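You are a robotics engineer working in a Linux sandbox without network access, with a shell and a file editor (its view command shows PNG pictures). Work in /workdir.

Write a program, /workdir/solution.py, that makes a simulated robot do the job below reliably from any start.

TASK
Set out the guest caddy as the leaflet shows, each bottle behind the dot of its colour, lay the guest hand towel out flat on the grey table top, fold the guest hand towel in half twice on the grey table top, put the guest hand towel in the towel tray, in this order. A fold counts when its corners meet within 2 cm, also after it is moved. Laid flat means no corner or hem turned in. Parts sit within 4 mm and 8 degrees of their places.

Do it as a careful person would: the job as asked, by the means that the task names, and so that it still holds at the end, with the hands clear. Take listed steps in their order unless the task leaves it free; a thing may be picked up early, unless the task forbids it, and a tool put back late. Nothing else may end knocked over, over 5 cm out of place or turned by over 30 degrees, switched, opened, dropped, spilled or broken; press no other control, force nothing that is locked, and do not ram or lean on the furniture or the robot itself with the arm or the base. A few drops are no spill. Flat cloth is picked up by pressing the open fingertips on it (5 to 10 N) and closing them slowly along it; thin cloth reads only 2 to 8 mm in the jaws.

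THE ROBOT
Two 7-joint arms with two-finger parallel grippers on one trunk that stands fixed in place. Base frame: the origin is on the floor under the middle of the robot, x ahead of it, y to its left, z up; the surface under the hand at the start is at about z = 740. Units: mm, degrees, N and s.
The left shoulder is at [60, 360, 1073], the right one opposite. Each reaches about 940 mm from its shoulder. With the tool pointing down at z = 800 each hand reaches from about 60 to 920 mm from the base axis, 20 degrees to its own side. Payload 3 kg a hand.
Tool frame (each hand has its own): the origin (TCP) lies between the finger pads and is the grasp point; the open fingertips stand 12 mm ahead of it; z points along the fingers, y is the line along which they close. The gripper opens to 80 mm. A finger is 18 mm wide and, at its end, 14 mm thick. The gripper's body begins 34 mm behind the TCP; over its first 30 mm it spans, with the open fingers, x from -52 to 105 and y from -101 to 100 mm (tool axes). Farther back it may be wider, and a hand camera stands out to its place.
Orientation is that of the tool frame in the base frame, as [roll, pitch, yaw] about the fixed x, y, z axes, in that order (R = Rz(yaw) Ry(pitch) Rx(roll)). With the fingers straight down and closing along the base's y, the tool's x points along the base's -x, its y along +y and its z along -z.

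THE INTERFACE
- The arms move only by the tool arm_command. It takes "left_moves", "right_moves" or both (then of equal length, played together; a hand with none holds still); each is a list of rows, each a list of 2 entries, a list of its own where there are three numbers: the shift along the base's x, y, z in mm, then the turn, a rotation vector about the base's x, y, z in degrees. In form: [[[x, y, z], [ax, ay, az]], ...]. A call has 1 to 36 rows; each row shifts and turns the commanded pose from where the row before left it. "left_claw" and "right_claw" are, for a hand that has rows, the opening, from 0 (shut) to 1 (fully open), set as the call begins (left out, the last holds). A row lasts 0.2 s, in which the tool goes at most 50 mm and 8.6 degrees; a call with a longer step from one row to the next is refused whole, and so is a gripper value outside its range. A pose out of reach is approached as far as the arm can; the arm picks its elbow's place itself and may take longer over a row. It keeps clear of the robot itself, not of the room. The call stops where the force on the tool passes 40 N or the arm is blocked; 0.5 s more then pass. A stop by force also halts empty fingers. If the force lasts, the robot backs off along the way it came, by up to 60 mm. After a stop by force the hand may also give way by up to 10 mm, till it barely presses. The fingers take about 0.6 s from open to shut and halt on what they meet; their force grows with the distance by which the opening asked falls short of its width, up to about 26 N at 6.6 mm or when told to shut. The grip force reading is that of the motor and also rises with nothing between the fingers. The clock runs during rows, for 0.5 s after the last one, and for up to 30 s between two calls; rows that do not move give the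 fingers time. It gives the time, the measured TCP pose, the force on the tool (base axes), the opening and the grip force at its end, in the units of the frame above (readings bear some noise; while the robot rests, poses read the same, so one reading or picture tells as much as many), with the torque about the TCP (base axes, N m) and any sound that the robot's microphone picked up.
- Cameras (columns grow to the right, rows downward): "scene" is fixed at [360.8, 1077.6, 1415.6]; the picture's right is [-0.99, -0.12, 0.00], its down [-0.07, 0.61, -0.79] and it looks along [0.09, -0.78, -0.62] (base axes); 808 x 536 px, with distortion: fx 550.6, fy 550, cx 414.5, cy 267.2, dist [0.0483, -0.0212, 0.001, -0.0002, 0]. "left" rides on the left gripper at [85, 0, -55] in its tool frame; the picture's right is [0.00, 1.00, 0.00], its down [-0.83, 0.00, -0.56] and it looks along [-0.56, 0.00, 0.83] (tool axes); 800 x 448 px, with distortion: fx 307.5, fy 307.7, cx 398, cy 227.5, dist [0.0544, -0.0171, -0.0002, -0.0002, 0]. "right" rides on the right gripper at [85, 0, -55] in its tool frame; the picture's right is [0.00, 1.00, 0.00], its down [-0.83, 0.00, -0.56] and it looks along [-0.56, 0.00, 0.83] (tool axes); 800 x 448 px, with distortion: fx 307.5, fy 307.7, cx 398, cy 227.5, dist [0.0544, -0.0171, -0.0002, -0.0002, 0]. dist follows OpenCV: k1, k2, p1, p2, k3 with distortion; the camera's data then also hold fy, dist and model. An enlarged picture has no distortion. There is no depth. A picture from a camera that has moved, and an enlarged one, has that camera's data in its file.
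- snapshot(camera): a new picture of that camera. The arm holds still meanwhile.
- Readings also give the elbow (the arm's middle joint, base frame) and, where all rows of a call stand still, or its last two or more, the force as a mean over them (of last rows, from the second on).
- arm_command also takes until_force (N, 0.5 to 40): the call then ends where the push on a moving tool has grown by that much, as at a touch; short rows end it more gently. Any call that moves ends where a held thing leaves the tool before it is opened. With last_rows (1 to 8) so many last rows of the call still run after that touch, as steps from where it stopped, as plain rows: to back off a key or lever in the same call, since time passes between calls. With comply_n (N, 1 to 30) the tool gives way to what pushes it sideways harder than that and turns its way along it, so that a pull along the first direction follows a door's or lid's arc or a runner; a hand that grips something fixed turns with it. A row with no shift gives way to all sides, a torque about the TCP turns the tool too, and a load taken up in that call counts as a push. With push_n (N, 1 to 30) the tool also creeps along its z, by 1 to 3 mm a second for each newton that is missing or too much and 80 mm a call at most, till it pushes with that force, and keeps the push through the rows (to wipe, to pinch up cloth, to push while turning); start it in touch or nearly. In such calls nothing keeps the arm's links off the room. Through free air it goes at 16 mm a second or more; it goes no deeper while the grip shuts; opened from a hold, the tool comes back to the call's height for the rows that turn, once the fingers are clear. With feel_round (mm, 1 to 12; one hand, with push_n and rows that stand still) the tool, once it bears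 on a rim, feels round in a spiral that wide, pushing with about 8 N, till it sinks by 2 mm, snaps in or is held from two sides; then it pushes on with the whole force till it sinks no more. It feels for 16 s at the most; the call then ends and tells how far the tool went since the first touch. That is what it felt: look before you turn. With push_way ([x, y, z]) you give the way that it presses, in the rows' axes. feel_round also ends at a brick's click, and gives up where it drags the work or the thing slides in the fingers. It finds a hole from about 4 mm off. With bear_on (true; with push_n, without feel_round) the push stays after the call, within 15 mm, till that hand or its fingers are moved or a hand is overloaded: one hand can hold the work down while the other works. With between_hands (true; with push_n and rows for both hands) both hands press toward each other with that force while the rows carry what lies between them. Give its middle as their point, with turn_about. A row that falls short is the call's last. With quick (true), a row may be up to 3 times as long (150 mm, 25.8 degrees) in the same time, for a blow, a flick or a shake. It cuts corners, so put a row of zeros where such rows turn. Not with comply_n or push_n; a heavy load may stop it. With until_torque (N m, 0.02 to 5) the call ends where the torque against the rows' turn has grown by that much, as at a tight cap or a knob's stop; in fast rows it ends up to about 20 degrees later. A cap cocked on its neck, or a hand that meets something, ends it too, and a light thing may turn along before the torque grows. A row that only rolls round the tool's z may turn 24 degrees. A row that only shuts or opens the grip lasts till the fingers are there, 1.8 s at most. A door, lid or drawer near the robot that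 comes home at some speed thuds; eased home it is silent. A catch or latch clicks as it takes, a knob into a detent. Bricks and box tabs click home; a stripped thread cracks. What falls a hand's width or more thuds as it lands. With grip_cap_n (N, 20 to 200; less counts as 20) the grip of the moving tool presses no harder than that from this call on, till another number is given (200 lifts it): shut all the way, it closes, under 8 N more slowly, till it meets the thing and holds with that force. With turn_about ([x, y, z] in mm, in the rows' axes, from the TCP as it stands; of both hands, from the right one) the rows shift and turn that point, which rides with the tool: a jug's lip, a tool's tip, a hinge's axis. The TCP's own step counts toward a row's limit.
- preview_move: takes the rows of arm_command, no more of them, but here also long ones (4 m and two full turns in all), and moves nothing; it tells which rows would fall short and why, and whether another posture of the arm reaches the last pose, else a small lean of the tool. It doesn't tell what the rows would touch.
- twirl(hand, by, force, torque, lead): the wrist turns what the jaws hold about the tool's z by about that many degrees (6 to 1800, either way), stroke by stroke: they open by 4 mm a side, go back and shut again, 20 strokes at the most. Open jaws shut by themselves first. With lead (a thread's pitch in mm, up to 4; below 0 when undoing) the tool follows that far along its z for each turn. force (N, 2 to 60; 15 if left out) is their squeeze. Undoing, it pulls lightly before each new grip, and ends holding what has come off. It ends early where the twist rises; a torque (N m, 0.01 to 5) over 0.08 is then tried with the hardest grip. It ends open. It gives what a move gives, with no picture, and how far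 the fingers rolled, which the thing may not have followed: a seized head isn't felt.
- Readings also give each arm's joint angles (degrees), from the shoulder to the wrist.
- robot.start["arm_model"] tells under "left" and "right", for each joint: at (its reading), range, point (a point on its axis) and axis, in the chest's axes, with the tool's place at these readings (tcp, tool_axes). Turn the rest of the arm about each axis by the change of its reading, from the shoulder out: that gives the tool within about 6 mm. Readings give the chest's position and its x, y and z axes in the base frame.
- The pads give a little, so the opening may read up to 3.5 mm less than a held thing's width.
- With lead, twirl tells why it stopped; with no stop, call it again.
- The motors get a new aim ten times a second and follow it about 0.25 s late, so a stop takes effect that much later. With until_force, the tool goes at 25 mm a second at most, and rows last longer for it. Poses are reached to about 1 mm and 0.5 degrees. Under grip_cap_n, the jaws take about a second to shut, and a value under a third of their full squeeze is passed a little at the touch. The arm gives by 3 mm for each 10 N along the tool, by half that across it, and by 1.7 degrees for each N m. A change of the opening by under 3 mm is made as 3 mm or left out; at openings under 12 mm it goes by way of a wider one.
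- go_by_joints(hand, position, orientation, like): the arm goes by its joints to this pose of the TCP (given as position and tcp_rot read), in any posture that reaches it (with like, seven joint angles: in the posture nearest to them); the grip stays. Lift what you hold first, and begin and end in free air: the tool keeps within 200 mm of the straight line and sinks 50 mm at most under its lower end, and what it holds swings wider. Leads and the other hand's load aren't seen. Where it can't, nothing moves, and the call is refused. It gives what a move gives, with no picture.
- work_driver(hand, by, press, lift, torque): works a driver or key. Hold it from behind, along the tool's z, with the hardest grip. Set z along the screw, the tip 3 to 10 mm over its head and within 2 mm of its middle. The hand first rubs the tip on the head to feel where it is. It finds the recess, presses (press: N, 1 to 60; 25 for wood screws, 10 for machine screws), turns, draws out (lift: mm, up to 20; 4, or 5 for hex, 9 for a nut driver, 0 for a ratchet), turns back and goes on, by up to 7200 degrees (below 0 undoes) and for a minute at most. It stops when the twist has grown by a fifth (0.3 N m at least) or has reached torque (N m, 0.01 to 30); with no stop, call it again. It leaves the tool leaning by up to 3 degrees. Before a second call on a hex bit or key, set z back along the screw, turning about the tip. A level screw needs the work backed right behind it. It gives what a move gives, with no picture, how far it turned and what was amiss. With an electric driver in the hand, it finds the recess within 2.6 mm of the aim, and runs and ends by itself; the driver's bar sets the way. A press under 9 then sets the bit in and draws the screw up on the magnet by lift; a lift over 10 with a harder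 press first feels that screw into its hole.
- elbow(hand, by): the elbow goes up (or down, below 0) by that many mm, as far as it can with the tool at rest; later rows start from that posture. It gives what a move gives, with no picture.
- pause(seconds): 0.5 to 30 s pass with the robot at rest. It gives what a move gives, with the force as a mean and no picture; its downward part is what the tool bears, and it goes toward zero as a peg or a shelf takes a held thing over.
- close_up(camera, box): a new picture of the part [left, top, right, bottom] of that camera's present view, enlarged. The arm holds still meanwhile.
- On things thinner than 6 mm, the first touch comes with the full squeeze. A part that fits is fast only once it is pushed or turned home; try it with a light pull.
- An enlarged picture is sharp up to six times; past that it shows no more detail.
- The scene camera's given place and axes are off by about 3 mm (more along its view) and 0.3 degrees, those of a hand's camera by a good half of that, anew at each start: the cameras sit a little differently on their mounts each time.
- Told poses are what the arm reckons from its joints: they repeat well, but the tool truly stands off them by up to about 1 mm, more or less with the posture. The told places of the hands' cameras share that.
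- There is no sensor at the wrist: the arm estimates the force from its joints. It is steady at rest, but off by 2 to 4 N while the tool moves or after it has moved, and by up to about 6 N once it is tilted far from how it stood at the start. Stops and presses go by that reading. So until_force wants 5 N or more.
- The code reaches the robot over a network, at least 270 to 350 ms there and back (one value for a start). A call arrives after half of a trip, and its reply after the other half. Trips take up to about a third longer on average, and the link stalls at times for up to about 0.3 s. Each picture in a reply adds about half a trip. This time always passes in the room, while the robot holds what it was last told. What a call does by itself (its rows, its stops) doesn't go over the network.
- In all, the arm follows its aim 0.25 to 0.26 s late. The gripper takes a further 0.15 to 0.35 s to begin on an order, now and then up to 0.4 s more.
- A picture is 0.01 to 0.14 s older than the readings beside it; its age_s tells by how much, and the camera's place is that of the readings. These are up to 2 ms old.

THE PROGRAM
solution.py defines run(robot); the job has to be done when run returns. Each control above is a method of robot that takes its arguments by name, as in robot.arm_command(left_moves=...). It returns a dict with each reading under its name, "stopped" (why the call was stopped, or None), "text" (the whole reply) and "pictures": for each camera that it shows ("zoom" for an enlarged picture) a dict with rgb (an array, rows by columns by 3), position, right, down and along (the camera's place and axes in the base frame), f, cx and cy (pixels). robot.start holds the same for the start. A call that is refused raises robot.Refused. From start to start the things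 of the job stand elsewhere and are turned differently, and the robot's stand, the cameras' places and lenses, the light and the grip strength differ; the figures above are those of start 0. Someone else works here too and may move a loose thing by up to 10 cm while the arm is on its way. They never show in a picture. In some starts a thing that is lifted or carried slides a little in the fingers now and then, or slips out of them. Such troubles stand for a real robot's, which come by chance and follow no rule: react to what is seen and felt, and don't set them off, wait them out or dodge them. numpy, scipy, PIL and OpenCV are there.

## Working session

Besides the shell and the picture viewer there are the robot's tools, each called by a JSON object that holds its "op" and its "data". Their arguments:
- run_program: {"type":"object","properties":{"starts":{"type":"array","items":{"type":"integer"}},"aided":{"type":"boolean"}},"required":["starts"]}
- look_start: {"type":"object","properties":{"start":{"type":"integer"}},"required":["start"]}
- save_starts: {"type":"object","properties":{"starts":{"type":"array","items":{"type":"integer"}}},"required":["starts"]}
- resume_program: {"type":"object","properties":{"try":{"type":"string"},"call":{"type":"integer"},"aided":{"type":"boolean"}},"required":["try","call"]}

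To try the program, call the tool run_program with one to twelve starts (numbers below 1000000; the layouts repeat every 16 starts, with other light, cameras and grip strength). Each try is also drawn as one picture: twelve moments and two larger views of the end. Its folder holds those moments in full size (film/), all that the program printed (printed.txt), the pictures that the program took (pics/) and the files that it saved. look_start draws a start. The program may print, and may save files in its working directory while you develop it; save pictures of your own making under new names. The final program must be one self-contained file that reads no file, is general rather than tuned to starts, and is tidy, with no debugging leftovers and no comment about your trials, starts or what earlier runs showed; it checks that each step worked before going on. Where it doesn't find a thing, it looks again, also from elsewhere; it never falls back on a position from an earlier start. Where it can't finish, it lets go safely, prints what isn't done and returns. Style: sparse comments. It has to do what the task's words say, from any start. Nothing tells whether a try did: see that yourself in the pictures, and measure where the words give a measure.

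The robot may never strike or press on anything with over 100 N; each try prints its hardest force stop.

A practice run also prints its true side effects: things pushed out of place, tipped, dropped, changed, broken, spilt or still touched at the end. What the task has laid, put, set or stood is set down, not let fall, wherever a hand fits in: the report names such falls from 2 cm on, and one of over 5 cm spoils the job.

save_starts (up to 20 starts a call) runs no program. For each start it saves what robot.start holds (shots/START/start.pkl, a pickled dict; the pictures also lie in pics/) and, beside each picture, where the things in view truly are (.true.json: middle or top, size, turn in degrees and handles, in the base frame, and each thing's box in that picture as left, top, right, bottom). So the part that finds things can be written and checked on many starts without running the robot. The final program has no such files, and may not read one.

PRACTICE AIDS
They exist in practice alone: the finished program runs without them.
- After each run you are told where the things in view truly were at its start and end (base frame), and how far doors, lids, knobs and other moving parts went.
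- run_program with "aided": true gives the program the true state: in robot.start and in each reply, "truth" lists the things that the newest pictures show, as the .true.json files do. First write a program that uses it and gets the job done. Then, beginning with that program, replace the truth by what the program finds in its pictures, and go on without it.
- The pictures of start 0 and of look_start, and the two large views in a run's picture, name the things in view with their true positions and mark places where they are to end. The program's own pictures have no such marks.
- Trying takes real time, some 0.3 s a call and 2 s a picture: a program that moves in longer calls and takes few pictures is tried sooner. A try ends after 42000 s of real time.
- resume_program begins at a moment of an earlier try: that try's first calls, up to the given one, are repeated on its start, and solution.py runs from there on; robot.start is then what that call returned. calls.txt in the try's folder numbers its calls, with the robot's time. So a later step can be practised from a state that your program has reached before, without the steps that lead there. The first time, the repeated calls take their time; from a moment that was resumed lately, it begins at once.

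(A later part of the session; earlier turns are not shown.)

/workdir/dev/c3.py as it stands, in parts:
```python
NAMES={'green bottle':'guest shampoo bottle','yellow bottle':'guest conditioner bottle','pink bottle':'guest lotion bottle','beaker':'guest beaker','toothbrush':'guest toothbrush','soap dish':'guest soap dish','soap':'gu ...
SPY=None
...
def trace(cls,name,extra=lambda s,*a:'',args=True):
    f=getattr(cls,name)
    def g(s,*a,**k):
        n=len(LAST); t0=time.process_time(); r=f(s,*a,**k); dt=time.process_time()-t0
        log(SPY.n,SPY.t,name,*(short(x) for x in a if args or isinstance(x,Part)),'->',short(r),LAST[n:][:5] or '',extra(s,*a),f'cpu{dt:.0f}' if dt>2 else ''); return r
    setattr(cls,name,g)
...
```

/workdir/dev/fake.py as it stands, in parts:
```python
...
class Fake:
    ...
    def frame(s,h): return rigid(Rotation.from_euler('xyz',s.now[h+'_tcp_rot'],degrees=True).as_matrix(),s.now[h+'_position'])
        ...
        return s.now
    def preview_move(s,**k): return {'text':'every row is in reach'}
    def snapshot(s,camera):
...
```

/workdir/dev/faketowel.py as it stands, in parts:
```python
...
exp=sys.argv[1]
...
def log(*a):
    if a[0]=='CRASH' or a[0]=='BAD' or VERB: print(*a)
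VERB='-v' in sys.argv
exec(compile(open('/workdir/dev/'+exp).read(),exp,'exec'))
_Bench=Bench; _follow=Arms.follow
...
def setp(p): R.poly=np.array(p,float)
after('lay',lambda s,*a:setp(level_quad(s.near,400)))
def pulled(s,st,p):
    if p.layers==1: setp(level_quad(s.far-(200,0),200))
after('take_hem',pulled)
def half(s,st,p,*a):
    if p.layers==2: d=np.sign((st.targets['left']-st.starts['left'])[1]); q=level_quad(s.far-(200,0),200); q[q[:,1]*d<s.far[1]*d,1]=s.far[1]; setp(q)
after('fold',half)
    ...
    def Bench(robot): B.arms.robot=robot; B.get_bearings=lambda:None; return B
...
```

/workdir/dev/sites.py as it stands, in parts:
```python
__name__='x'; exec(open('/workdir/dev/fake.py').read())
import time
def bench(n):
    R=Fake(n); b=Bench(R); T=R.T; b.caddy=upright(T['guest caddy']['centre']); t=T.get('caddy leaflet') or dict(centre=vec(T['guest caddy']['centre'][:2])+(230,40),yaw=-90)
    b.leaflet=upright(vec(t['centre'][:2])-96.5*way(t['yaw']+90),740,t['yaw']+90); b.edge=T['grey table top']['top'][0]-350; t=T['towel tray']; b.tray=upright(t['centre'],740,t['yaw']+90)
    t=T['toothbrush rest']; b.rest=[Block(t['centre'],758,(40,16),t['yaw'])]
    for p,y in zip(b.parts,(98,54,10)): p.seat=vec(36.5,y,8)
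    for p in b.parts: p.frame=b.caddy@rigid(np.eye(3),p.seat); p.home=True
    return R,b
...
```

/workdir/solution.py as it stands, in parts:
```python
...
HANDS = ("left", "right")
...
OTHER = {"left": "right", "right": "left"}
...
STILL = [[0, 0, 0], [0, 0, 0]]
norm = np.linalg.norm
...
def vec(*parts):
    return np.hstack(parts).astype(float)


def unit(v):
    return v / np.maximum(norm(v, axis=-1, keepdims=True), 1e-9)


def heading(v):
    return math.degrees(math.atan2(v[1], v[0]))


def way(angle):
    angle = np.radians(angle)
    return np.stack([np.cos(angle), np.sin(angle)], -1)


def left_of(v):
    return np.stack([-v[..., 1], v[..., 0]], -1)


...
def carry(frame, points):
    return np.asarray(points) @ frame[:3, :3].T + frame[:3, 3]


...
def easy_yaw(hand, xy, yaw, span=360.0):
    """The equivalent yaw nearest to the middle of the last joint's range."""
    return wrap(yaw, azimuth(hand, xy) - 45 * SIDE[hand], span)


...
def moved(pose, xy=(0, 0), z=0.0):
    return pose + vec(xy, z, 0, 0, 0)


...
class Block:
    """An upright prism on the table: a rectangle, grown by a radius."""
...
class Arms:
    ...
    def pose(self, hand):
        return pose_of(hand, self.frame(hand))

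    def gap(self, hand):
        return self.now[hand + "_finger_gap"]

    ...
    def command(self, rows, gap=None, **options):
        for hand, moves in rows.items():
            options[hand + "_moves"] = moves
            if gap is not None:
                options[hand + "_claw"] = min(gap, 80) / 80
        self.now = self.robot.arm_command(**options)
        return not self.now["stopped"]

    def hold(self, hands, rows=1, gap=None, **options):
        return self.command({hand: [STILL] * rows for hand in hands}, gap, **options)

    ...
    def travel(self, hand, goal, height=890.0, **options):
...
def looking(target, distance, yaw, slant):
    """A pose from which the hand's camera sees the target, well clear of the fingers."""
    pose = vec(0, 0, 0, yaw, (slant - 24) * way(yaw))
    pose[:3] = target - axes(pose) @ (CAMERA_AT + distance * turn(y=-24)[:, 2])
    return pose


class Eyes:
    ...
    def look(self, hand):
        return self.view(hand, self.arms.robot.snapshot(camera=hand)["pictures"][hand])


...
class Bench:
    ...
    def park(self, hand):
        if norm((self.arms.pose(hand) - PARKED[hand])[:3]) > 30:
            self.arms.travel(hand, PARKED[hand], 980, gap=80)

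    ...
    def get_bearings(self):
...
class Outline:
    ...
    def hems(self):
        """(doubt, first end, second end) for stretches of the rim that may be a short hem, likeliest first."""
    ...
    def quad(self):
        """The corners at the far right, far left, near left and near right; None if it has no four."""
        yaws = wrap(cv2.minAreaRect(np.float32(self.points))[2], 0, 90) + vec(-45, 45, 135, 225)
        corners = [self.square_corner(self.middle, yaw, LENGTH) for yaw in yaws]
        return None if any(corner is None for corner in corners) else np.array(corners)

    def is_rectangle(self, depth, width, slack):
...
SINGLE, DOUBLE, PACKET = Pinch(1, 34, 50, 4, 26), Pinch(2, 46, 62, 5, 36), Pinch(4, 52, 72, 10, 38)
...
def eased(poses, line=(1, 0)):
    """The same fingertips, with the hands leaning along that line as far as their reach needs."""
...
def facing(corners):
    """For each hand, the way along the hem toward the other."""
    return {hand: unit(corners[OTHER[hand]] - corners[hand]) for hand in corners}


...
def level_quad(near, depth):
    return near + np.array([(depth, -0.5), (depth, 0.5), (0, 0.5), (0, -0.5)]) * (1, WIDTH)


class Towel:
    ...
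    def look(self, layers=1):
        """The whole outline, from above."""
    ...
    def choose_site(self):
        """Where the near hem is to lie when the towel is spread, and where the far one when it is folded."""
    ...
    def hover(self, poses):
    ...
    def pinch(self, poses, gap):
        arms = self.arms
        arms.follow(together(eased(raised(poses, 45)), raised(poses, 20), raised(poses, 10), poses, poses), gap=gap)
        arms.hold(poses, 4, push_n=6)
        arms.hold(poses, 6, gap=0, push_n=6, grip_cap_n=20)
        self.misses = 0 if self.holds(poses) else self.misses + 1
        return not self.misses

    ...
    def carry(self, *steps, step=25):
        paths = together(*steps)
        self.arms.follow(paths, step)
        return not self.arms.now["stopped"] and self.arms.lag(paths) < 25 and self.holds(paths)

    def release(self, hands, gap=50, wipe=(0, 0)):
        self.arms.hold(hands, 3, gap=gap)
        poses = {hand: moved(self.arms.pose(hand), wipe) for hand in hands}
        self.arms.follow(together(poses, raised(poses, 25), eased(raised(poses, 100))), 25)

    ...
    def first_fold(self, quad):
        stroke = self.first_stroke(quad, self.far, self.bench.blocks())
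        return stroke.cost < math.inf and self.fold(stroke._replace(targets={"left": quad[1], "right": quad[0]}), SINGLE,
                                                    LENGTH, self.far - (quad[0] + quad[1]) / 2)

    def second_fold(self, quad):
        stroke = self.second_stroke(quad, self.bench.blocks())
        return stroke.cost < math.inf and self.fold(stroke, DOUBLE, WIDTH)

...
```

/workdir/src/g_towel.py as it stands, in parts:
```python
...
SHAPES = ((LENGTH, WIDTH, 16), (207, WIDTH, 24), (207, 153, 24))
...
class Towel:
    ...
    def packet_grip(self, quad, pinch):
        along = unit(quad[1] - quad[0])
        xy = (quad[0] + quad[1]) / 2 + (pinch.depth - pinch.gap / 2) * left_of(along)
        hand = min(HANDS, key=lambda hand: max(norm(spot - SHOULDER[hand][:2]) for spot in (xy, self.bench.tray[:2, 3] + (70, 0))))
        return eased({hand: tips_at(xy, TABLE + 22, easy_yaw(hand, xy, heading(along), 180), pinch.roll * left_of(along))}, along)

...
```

```bash
cd /workdir; cat > dev/w0.py <<'E'
import random
rnd=random.SystemRandom()
def tw():
    t=SPY.truth.get('guest hand towel'); return np.array(t['own_corners'],float)
def twlog(tag):
    t=SPY.truth.get('guest hand towel'); log(SPY.n,SPY.t,tag,np.int32(t['own_corners']).tolist(),t['lies_open'],t['top_z'])
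def jaw(A,h): return [np.int32(carry(np.linalg.inv(A.frame(h)),x).round()).tolist() for x in tw() if norm(x-A.frame(h)[:3,3])<55 and x[2]>765]
def who(c,C):
    d=norm(C[:,:2]-c.at,axis=1); return int(d.argmin()) if d.min()<14 else '-'
def trace_towel():
    trace(Towel,'choose_site',lambda s:f'{s.near} {s.far} {s.sideways} edge {s.bench.edge:.0f}')
    trace(Towel,'pinch',lambda s,p,g:f'{[s.arms.gap(h) for h in p]} {[np.int32(p[h].round()).tolist() for h in p]}',False)
    trace(Towel,'pleat',lambda s,p:f'{[s.arms.gap(h) for h in p]} {[np.int32(s.arms.pose(h).round()).tolist() for h in p]}',False)
    for n in ('put_down','drag','shake_out','fold','stow'): trace(Towel,n,args=False)
    trace(Towel,'draw_taut')
    f=Towel.sight
    def sight(s,c,o,l,w):
        r=f(s,c,o,l,w); C=tw()
        if w!=70: log(SPY.n,' sight',r and [f'{(r[h]-c[h]).round()}' for h in r],'jaw',[jaw(s.arms,h) for h in HANDS],[s.arms.gap(h) for h in HANDS],np.int32(C[:,:2]).tolist() if w==25 else '',r and w==25 and [r[h].round().tolist() for h in r])
        return r
    Towel.sight=sight
    g=Towel.spread
    def spread(s,o):
        log('   hems',' '.join(f'{who(a,tw())}{who(b,tw())}:{d:.1f}' for d,a,b in o.hems()[:4])); return g(s,o)
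    Towel.spread=spread
def sides(o):
    q=o.quad(); return q is not None and norm(q-np.roll(q,1,0),axis=1).round()
def loose(b):
    b.rest=[Block(t['centre'],t['foot_top_z'][1],vec(t['size'][:2])/2,t['yaw']) for n,t in SPY.truth.items() if n in NAMES.values() and 'brush' not in n or n=='toothbrush rest']
def flat(T,rounds=6):
    for k in range(rounds+1):
        o=T.look(); twlog(f'look a{o.area:.2f} {sides(o)}')
        if o.is_rectangle(*SHAPES[0]): return o
        if k<rounds: T.spread(o)
def inward_of(p):
    s=left_of(way(p[3])); return s*np.sign(s@p[4:])
def heights(A,h,inw):
    F=A.frame(h); g=A.gap(h); t=carry(F,[(0,g/2+3,12),(0,-g/2-3,12)]); t=t[np.argsort(-t[:,:2]@inw)]; return (t[:,2]-740).round(1).tolist()
MODE=['sym',0,0]; NOTE={}
def squeeze(s,poses,pinch):
    A=s.arms; mode,more,force=MODE[0],MODE[1],MODE[2] or 6; inw={h:inward_of(p) for h,p in poses.items()}
    A.hold(poses,4,push_n=force); NOTE.update({h:heights(A,h,inw[h]) for h in poses})
    row=lambda h,d,r:[[*(d*inw[h]),0],[r*inw[h][1],-r*inw[h][0],0]]
    if mode=='sym': A.command({h:[row(h,0,more/5)]*5+[STILL] for h in poses},0,push_n=force,grip_cap_n=20); return
    g=pinch.gap; last=4*pinch.layers
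    for to,share in ((g*.72,.2),(g*.46,.35),(0,.45)):
        d=(g-max(to,last))/2*(mode=='pin'); g=to
        A.command({h:[row(h,d/2,more*share/2)]*2+[STILL]*(1 if to else 3) for h in poses},to,push_n=force,grip_cap_n=20)
Towel.squeeze=squeeze
E
cat > dev/w2.py <<'E'
def inspect(s,targets,onward,layers):
    al=facing(targets)
    for h in HANDS if layers==2 else [max(HANDS,key=lambda h:targets[h][0])]:
        s.bench.park(OTHER[h]); yaw=easy_yaw(h,targets[h],heading(al[h]-onward))
        s.arms.travel(h,eased({h:looking(vec(targets[h],750),270,yaw,24)})[h],900,gap=80); s.eyes.look(h); log(SPY.n,'INSPECT',h,layers,targets[h],onward)
    return True
Towel.corners_meet=inspect
V1={'A':(34,50,4,'sym',0,6),'B':(38,50,6,'sym',0,6),'C':(34,50,4,'sym',6,6),'D':(36,46,5,'pin',6,8)}
V2={'A':(46,62,5,'sym',0,6),'C':(46,58,7,'sym',8,8),'D':(46,58,7,'pin',9,8)}
V4={'A':(52,72,10,'sym',0,6),'B':(52,64,14,'sym',8,9),'C':(52,64,13,'step',12,9),'D':(52,64,13,'pin',12,9),'E':(66,78,11,'pin',14,9)}
def use(base,v):
    MODE[:]=v[3:]; return base._replace(depth=v[0],gap=v[1],roll=v[2])
@guarded
def run(robot):
    global SINGLE,DOUBLE,PACKET
    trace_towel()
    b=Bench(robot); b.get_bearings(); loose(b); T=Towel(b); T.choose_site(); A=b.arms
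    T.wipe=rnd.choice([0,30]); k1=rnd.choice('CD'); SINGLE=use(SINGLE,V1[k1]); log('wipe',T.wipe,k1)
    o=flat(T,5)
    if not o: return
    for k in range(3):
        T.misses=0; ok=T.first_fold(o.quad()); o=T.look(2 if ok else 1)
        if ok or not o.is_rectangle(*SHAPES[0]): break
    twlog('fold1'); C=tw()[:,:2]; log('ERR1',C[2]-C[1],C[3]-C[0],sides(o))
    if not ok or o.quad() is None: return
    k2=rnd.choice('ACD'); DOUBLE=use(DOUBLE,V2[k2])
    for k in range(3):
        T.misses=0; ok=T.second_fold(o.quad()); o=T.look(4 if ok else 2)
        if ok or not o.is_rectangle(*SHAPES[1]): break
    twlog('fold2'); C=tw()[:,:2]; log('ERR2',k2,NOTE,(C-C[0]).tolist(),sides(o))
    if not ok or o.quad() is None: return
    for key in rnd.sample('BCDE',4)+['A']:
        if not o.is_rectangle(207,153,35): return
        P=use(PACKET,V4[key]); q=o.quad(); poses=T.packet_grip(q,P); (h,p),=poses.items(); inw=left_of(unit(q[1]-q[0])); C0=tw()
        if not T.hover(poses) or not T.pinch(poses,P): log('PACK',key,'miss'); o=T.look(4); continue
        g=A.gap(h); p=A.pose(h); T.carry({h:moved(p,12*inw,35)},{h:moved(p,45*inw,95)}); T.eyes.look(h); z=tw()[:,2]-740; g2=A.gap(h)
        T.carry({h:moved(p,12*inw,35)},{h:moved(p,0*inw,5)}); T.release([h],60); o=T.look(4); C=tw()[:,:2]
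        log(SPY.n,'PACK',key,NOTE[h],g,g2,'z',z,'after',np.int32(C-C[0]).tolist(),'moved',(C-C0[:,:2]).mean(0),sides(o))
E
cat > dev/mk.sh <<'E'
#!/bin/bash
cd /workdir; fs=""; for f in "$@"; do fs="$fs dev/$f.py"; done; cat src/*.py dev/dbg.py dev/c3.py $fs > solution.py; python -m py_compile solution.py && wc -l solution.py
E
chmod +x dev/mk.sh
python - <<'E'
p='/workdir/dev/faketowel.py'; s=open(p).read()
s=s.replace("exec(compile(open('/workdir/dev/'+exp).read(),exp,'exec'))","for e in exp.split(','): exec(compile(open('/workdir/dev/'+e).read(),e,'exec'))")
s=s.replace("level_quad(s.near,400)","level_quad(s.near,411)").replace("s.far-(200,0),200","s.far-(207,0),207")
s=s.replace("d=np.sign((st.targets['left']-st.starts['left'])[1])","d=s.sideways").replace("'top_z':","'top_z':")
open(p,'w').write(s)
p='/workdir/dev/fake.py'; s=open(p).read()
s=s.replace("    def preview_move","    def go_by_joints(s,**k): return s.now\n    def preview_move")
open(p,'w').write(s)
E
python dev/faketowel.py w0.py,w2.py 0 13 -v 2>&1 | cut -c1-200 | head -90
```

```text
layout 0
0 0 choose_site -> None  [364. 286.] [564. 246.] 1 edge 288 cpu2
wipe 30 C
3 0.0 look a0.34 [192. 203. 212. 224.] [[307, 329, 743], [396, 124, 743], [558, 193, 743], [565, 245, 743]] 1 750
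   hems -0:5.2 -0:6.5 0-:6.6 --:7.5
9 0.0 pleat -> True  [4] [[438, 268, 748, 0, 0, 0]] 
12 0.0 drag -> True   
14 0.0 look a0.34 [192. 202. 213. 223.] [[307, 329, 743], [396, 124, 743], [558, 193, 743], [565, 245, 743]] 1 750
   hems -0:5.2 -0:6.6 0-:6.7 --:7.3
20 0.0 pleat -> True  [4] [[438, 268, 748, 0, 0, 0]] 
23 0.0 drag -> True   
25 0.0 look a0.34 [191. 202. 217. 223.] [[307, 329, 743], [396, 124, 743], [558, 193, 743], [565, 245, 743]] 1 750
   hems -0:5.6 -0:6.8 0-:6.9 --:7.5
31 0.0 pinch -> True  [4, 4] [[545, 354, 762, 49, -3, 3], [325, 326, 764, 15, 18, 1]] 
34 0.0 draw_taut 110.00 -> 188.00   
BAD ['spread', 'lay', 'release'] right [382.5 399.4 777.9   0.   15.6  36.8] 654 -112
42 0.0 look a0.99 [410. 298. 411. 297.] [[775, 137, 743], [775, 434, 743], [364, 434, 743], [364, 137, 743]] 1 750
46  sight ['[-0. -5.]', '[0. 1.]'] jaw [[], []] [80.0, 80.0]  False
49 0.0 pinch -> True  [4, 4] [[373, 418, 763, -90, 4, -6], [373, 153, 762, 90, 4, 0]] 
55  sight ['[ 3. -2.]', '[2. 1.]'] jaw [[], []] [4, 4] [[564, 97], [564, 394], [357, 394], [357, 97]] [[567.0, 392.0], [566.0, 98.0]]
61 INSPECT left 2 [566.9 392.1] [ 1. -0.]
64 INSPECT right 2 [565.7  98. ] [ 1. -0.]
64 0.0 fold -> True   
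67 0.0 fold1 [[564, 97, 743], [564, 394, 743], [357, 394, 743], [357, 97, 743]] 1 750
ERR1 [-207.    0.] [-207.    0.] [204. 293. 204. 293.]
72  sight ['[-1. -4.]', '[-4. -4.]'] jaw [[], []] [80.0, 80.0]  False
75 0.0 pinch -> True  [4, 4] [[548, 110, 766, -180, 0, 5], [364, 110, 769, 0, 30, 5]] 
81  sight ['[1. 0.]', '[-5. -0.]'] jaw [[], []] [4, 4] [[564, 97], [564, 394], [357, 394], [357, 97]] [[565.0, 394.0], [349.0, 396.0]]
BAD ['second_fold', 'fold', 'release'] right [356.9 381.4 780.4  -0.5  30.   -0.3] 691 -114
87 INSPECT left 4 [565.2 393.7] [0. 1.]
87 0.0 fold -> True   
89 0.0 fold2 [[564, 246, 743], [564, 394, 743], [357, 394, 743], [357, 246, 743]] 1 750
ERR2 A {'left': [17.0, 11.0], 'right': [21.3, 15.7]} [[0.0, 0.0], [0.0, 148.5], [-207.0, 148.5], [-207.0, 0.0]] [195. 141. 195. 141.]
96 0.0 pinch -> True  [4] [[533, 321, 774, -90, -11, 0]] 
103 PACK E [30.0, 14.0] 4 4 z [3. 3. 3. 3.] after [[0, 0], [0, 148], [-207, 148], [-207, 0]] moved [0. 0.] [195. 141. 196. 141.]
110 0.0 pinch -> True  [4] [[541, 322, 774, -90, -13, 0]] 
117 PACK D [29.9, 14.1] 4 4 z [3. 3. 3. 3.] after [[0, 0], [0, 148], [-207, 148], [-207, 0]] moved [0. 0.] [195. 141. 195. 141.]
122 0.0 pinch -> True  [4] [[541, 322, 774, -90, -14, 0]] 
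129 PACK B [30.5, 13.5] 4 4 z [3. 3. 3. 3.] after [[0, 0], [0, 148], [-207, 148], [-207, 0]] moved [0. 0.] [195. 141. 195. 141.]
136 0.0 pinch -> True  [4] [[540, 322, 774, -90, -13, 0]] 
143 PACK C [29.9, 14.1] 4 4 z [3. 3. 3. 3.] after [[0, 0], [0, 148], [-207, 148], [-207, 0]] moved [0. 0.] [195. 141. 195. 141.]
148 0.0 pinch -> True  [4] [[544, 322, 774, -90, -10, 0]] 
155 PACK A [28.8, 15.2] 4 4 z [3. 3. 3. 3.] after [[0, 0], [0, 148], [-207, 148], [-207, 0]] moved [0. 0.] [195. 141. 195. 141.]
  t 423
layout 13
0 0 choose_site -> None  [216.  18.] [456.  58.] -1 edge 188 cpu3
0 0 choose_site -> None  [216.  18.] [456.  58.] -1 edge 188 cpu3
wipe 0 D
3 0.0 look a0.34 [193. 203. 213. 223.] [[281, 246, 743], [321, 26, 743], [496, 57, 743], [514, 106, 743]] 1 750
   hems -0:5.0 -0:6.1 0-:6.2 --:7.6
   hems -0:5.0 -0:6.1 0-:6.2 --:7.6
9 0.0 pleat -> True  [4] [[397, 168, 748, 0, 0, 0]] 
9 0.0 pleat -> True  [4] [[397, 168, 748, 0, 0, 0]] 
12 0.0 drag -> True   
12 0.0 drag -> True   
14 0.0 look a0.34 [192. 203. 214. 223.] [[281, 246, 743], [321, 26, 743], [496, 57, 743], [514, 106, 743]] 1 750
   hems -0:4.5 -0:6.1 0-:6.2 --:7.1
   hems -0:4.5 -0:6.1 0-:6.2 --:7.1
20 0.0 pleat -> True  [4] [[397, 169, 748, 0, 0, 0]] 
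20 0.0 pleat -> True  [4] [[397, 169, 748, 0, 0, 0]] 
23 0.0 drag -> True   
23 0.0 drag -> True   
25 0.0 look a0.34 [192. 203. 213. 224.] [[281, 246, 743], [321, 26, 743], [496, 57, 743], [514, 106, 743]] 1 750
   hems -0:4.7 -0:6.1 0-:6.2 --:7.3
   hems -0:4.7 -0:6.1 0-:6.2 --:7.3
BAD ['spread', 'spread', 'pinch'] left [297.4 227.1 783.5 -81.    3.1  12.6] 216 -7
33 0.0 pinch -> True  [4, 4] [[297, 227, 763, -81, 3, 13], [364, 45, 765, 191, -30, -1]] 
33 0.0 pinch -> True  [4, 4] [[297, 227, 763, -81, 3, 13], [364, 45, 765, 191, -30, -1]] 
36 0.0 draw_taut 110.00 -> 188.00   
36 0.0 draw_taut 110.00 -> 188.00   
BAD ['spread', 'lay', 'carry'] left [ 605.5   51.3  862.  -180.     0.     0. ] 539 -105
44 0.0 look a1.01 [414. 301. 414. 300.] [[627, -130, 743], [627, 166, 743], [216, 166, 743], [216, -130, 743]] 1 750
48  sight ['[ 1. -2.]', '[3. 3.]'] jaw [[], []] [80.0, 80.0]  False
48  sight ['[ 1. -2.]', '[3. 3.]'] jaw [[], []] [80.0, 80.0]  False
BAD ['take_hem', 'pinch'] left [226.1 147.7 783.5 -89.6   4.9  12. ] 221 7
BAD ['take_hem', 'pinch'] right [ 227.9 -116.3  782.    90.4    5.    -0. ] 217 -10
53 0.0 pinch -> True  [4, 4] [[226, 148, 763, -90, 5, 12], [228, -116, 762, 90, 5, 0]] 
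53 0.0 pinch -> True  [4, 4] [[226, 148, 763, -90, 5, 12], [228, -116, 762, 90, 5, 0]] 
BAD ['fold', 'carry'] right [ 263.9 -116.2  802.    90.4   11.     0. ] 220 -5
59  sight ['[-0. -2.]', '[ 3. -0.]'] jaw [[], []] [4, 4] [[456, -90], [456, 206], [249, 206], [249, -90]] [[456.0, 205.0], [459.0, -91.0]]
59  sight ['[-0. -2.]', '[ 3. -0.]'] jaw [[], []] [4, 4] [[456, -90], [456, 206], [249, 206], [249, -90]] [[456.0, 205.0], [459.0, -91.0]]
65 INSPECT left 2 [455.7 204.6] [1. 0.]
68 INSPECT right 2 [459.3 -90.6] [1. 0.]
68 0.0 fold -> True   
68 0.0 fold -> True   
70 0.0 fold1 [[456, -90, 743], [456, 206, 743], [249, 206, 743], [249, -90, 743]] 1 750
ERR1 [-207.    0.] [-207.    0.] [206. 296. 206. 296.]
74  sight ['[1. 3.]', '[-1.  2.]'] jaw [[], []] [80.0, 80.0]  False
74  sight ['[1. 3.]', '[-1.  2.]'] jaw [[], []] [80.0, 80.0]  False
77 0.0 pinch -> True  [4, 4] [[442, 194, 767, -180, -6, -5], [255, 193, 769, 0, 24, -5]] 
```

```bash
cd /workdir && ls && ls dev src && wc -l src/*.py && cat dev/mk.sh
```

```text
dev
pics
runs
shots
solution.py
src
src_017
src_020
start0
dev:
a.png
b.png
c1.py
c2.py
c3.py
c4.py
cam.py
cv.py
data.py
dbg.py
e1.py
e2.py
e3.py
e4.py
e5.py
e6.py
e7.py
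e8.py
e9.py
fake.py
faketowel.py
layouts.py
lg.sh
lib0.py
lib1.py
lib2.py
lt.sh
map.py
mk.sh
mont.py
o1.txt
o2.txt
p21.py
r2.py
sig.py
sites.py
t1.py
t10.py
t2.py
t3.py
t4.py
t5.py
t6.py
t7.py
t8.py
t9.py
top.py
tv.py
tw.py
vz.py
w0.py
w1.py
w2.py

src:
a_base.py
b_sight.py
c_things.py
d_bench.py
e_caddy.py
f_outline.py
g_towel.py
  305 src/a_base.py
  310 src/b_sight.py
  171 src/c_things.py
  113 src/d_bench.py
  385 src/e_caddy.py
  109 src/f_outline.py
  466 src/g_towel.py
 1859 total
#!/bin/bash
cd /workdir; fs=""; for f in "$@"; do fs="$fs dev/$f.py"; done; cat src/*.py dev/dbg.py dev/c3.py $fs > solution.py; python -m py_compile solution.py && wc -l solution.py
```

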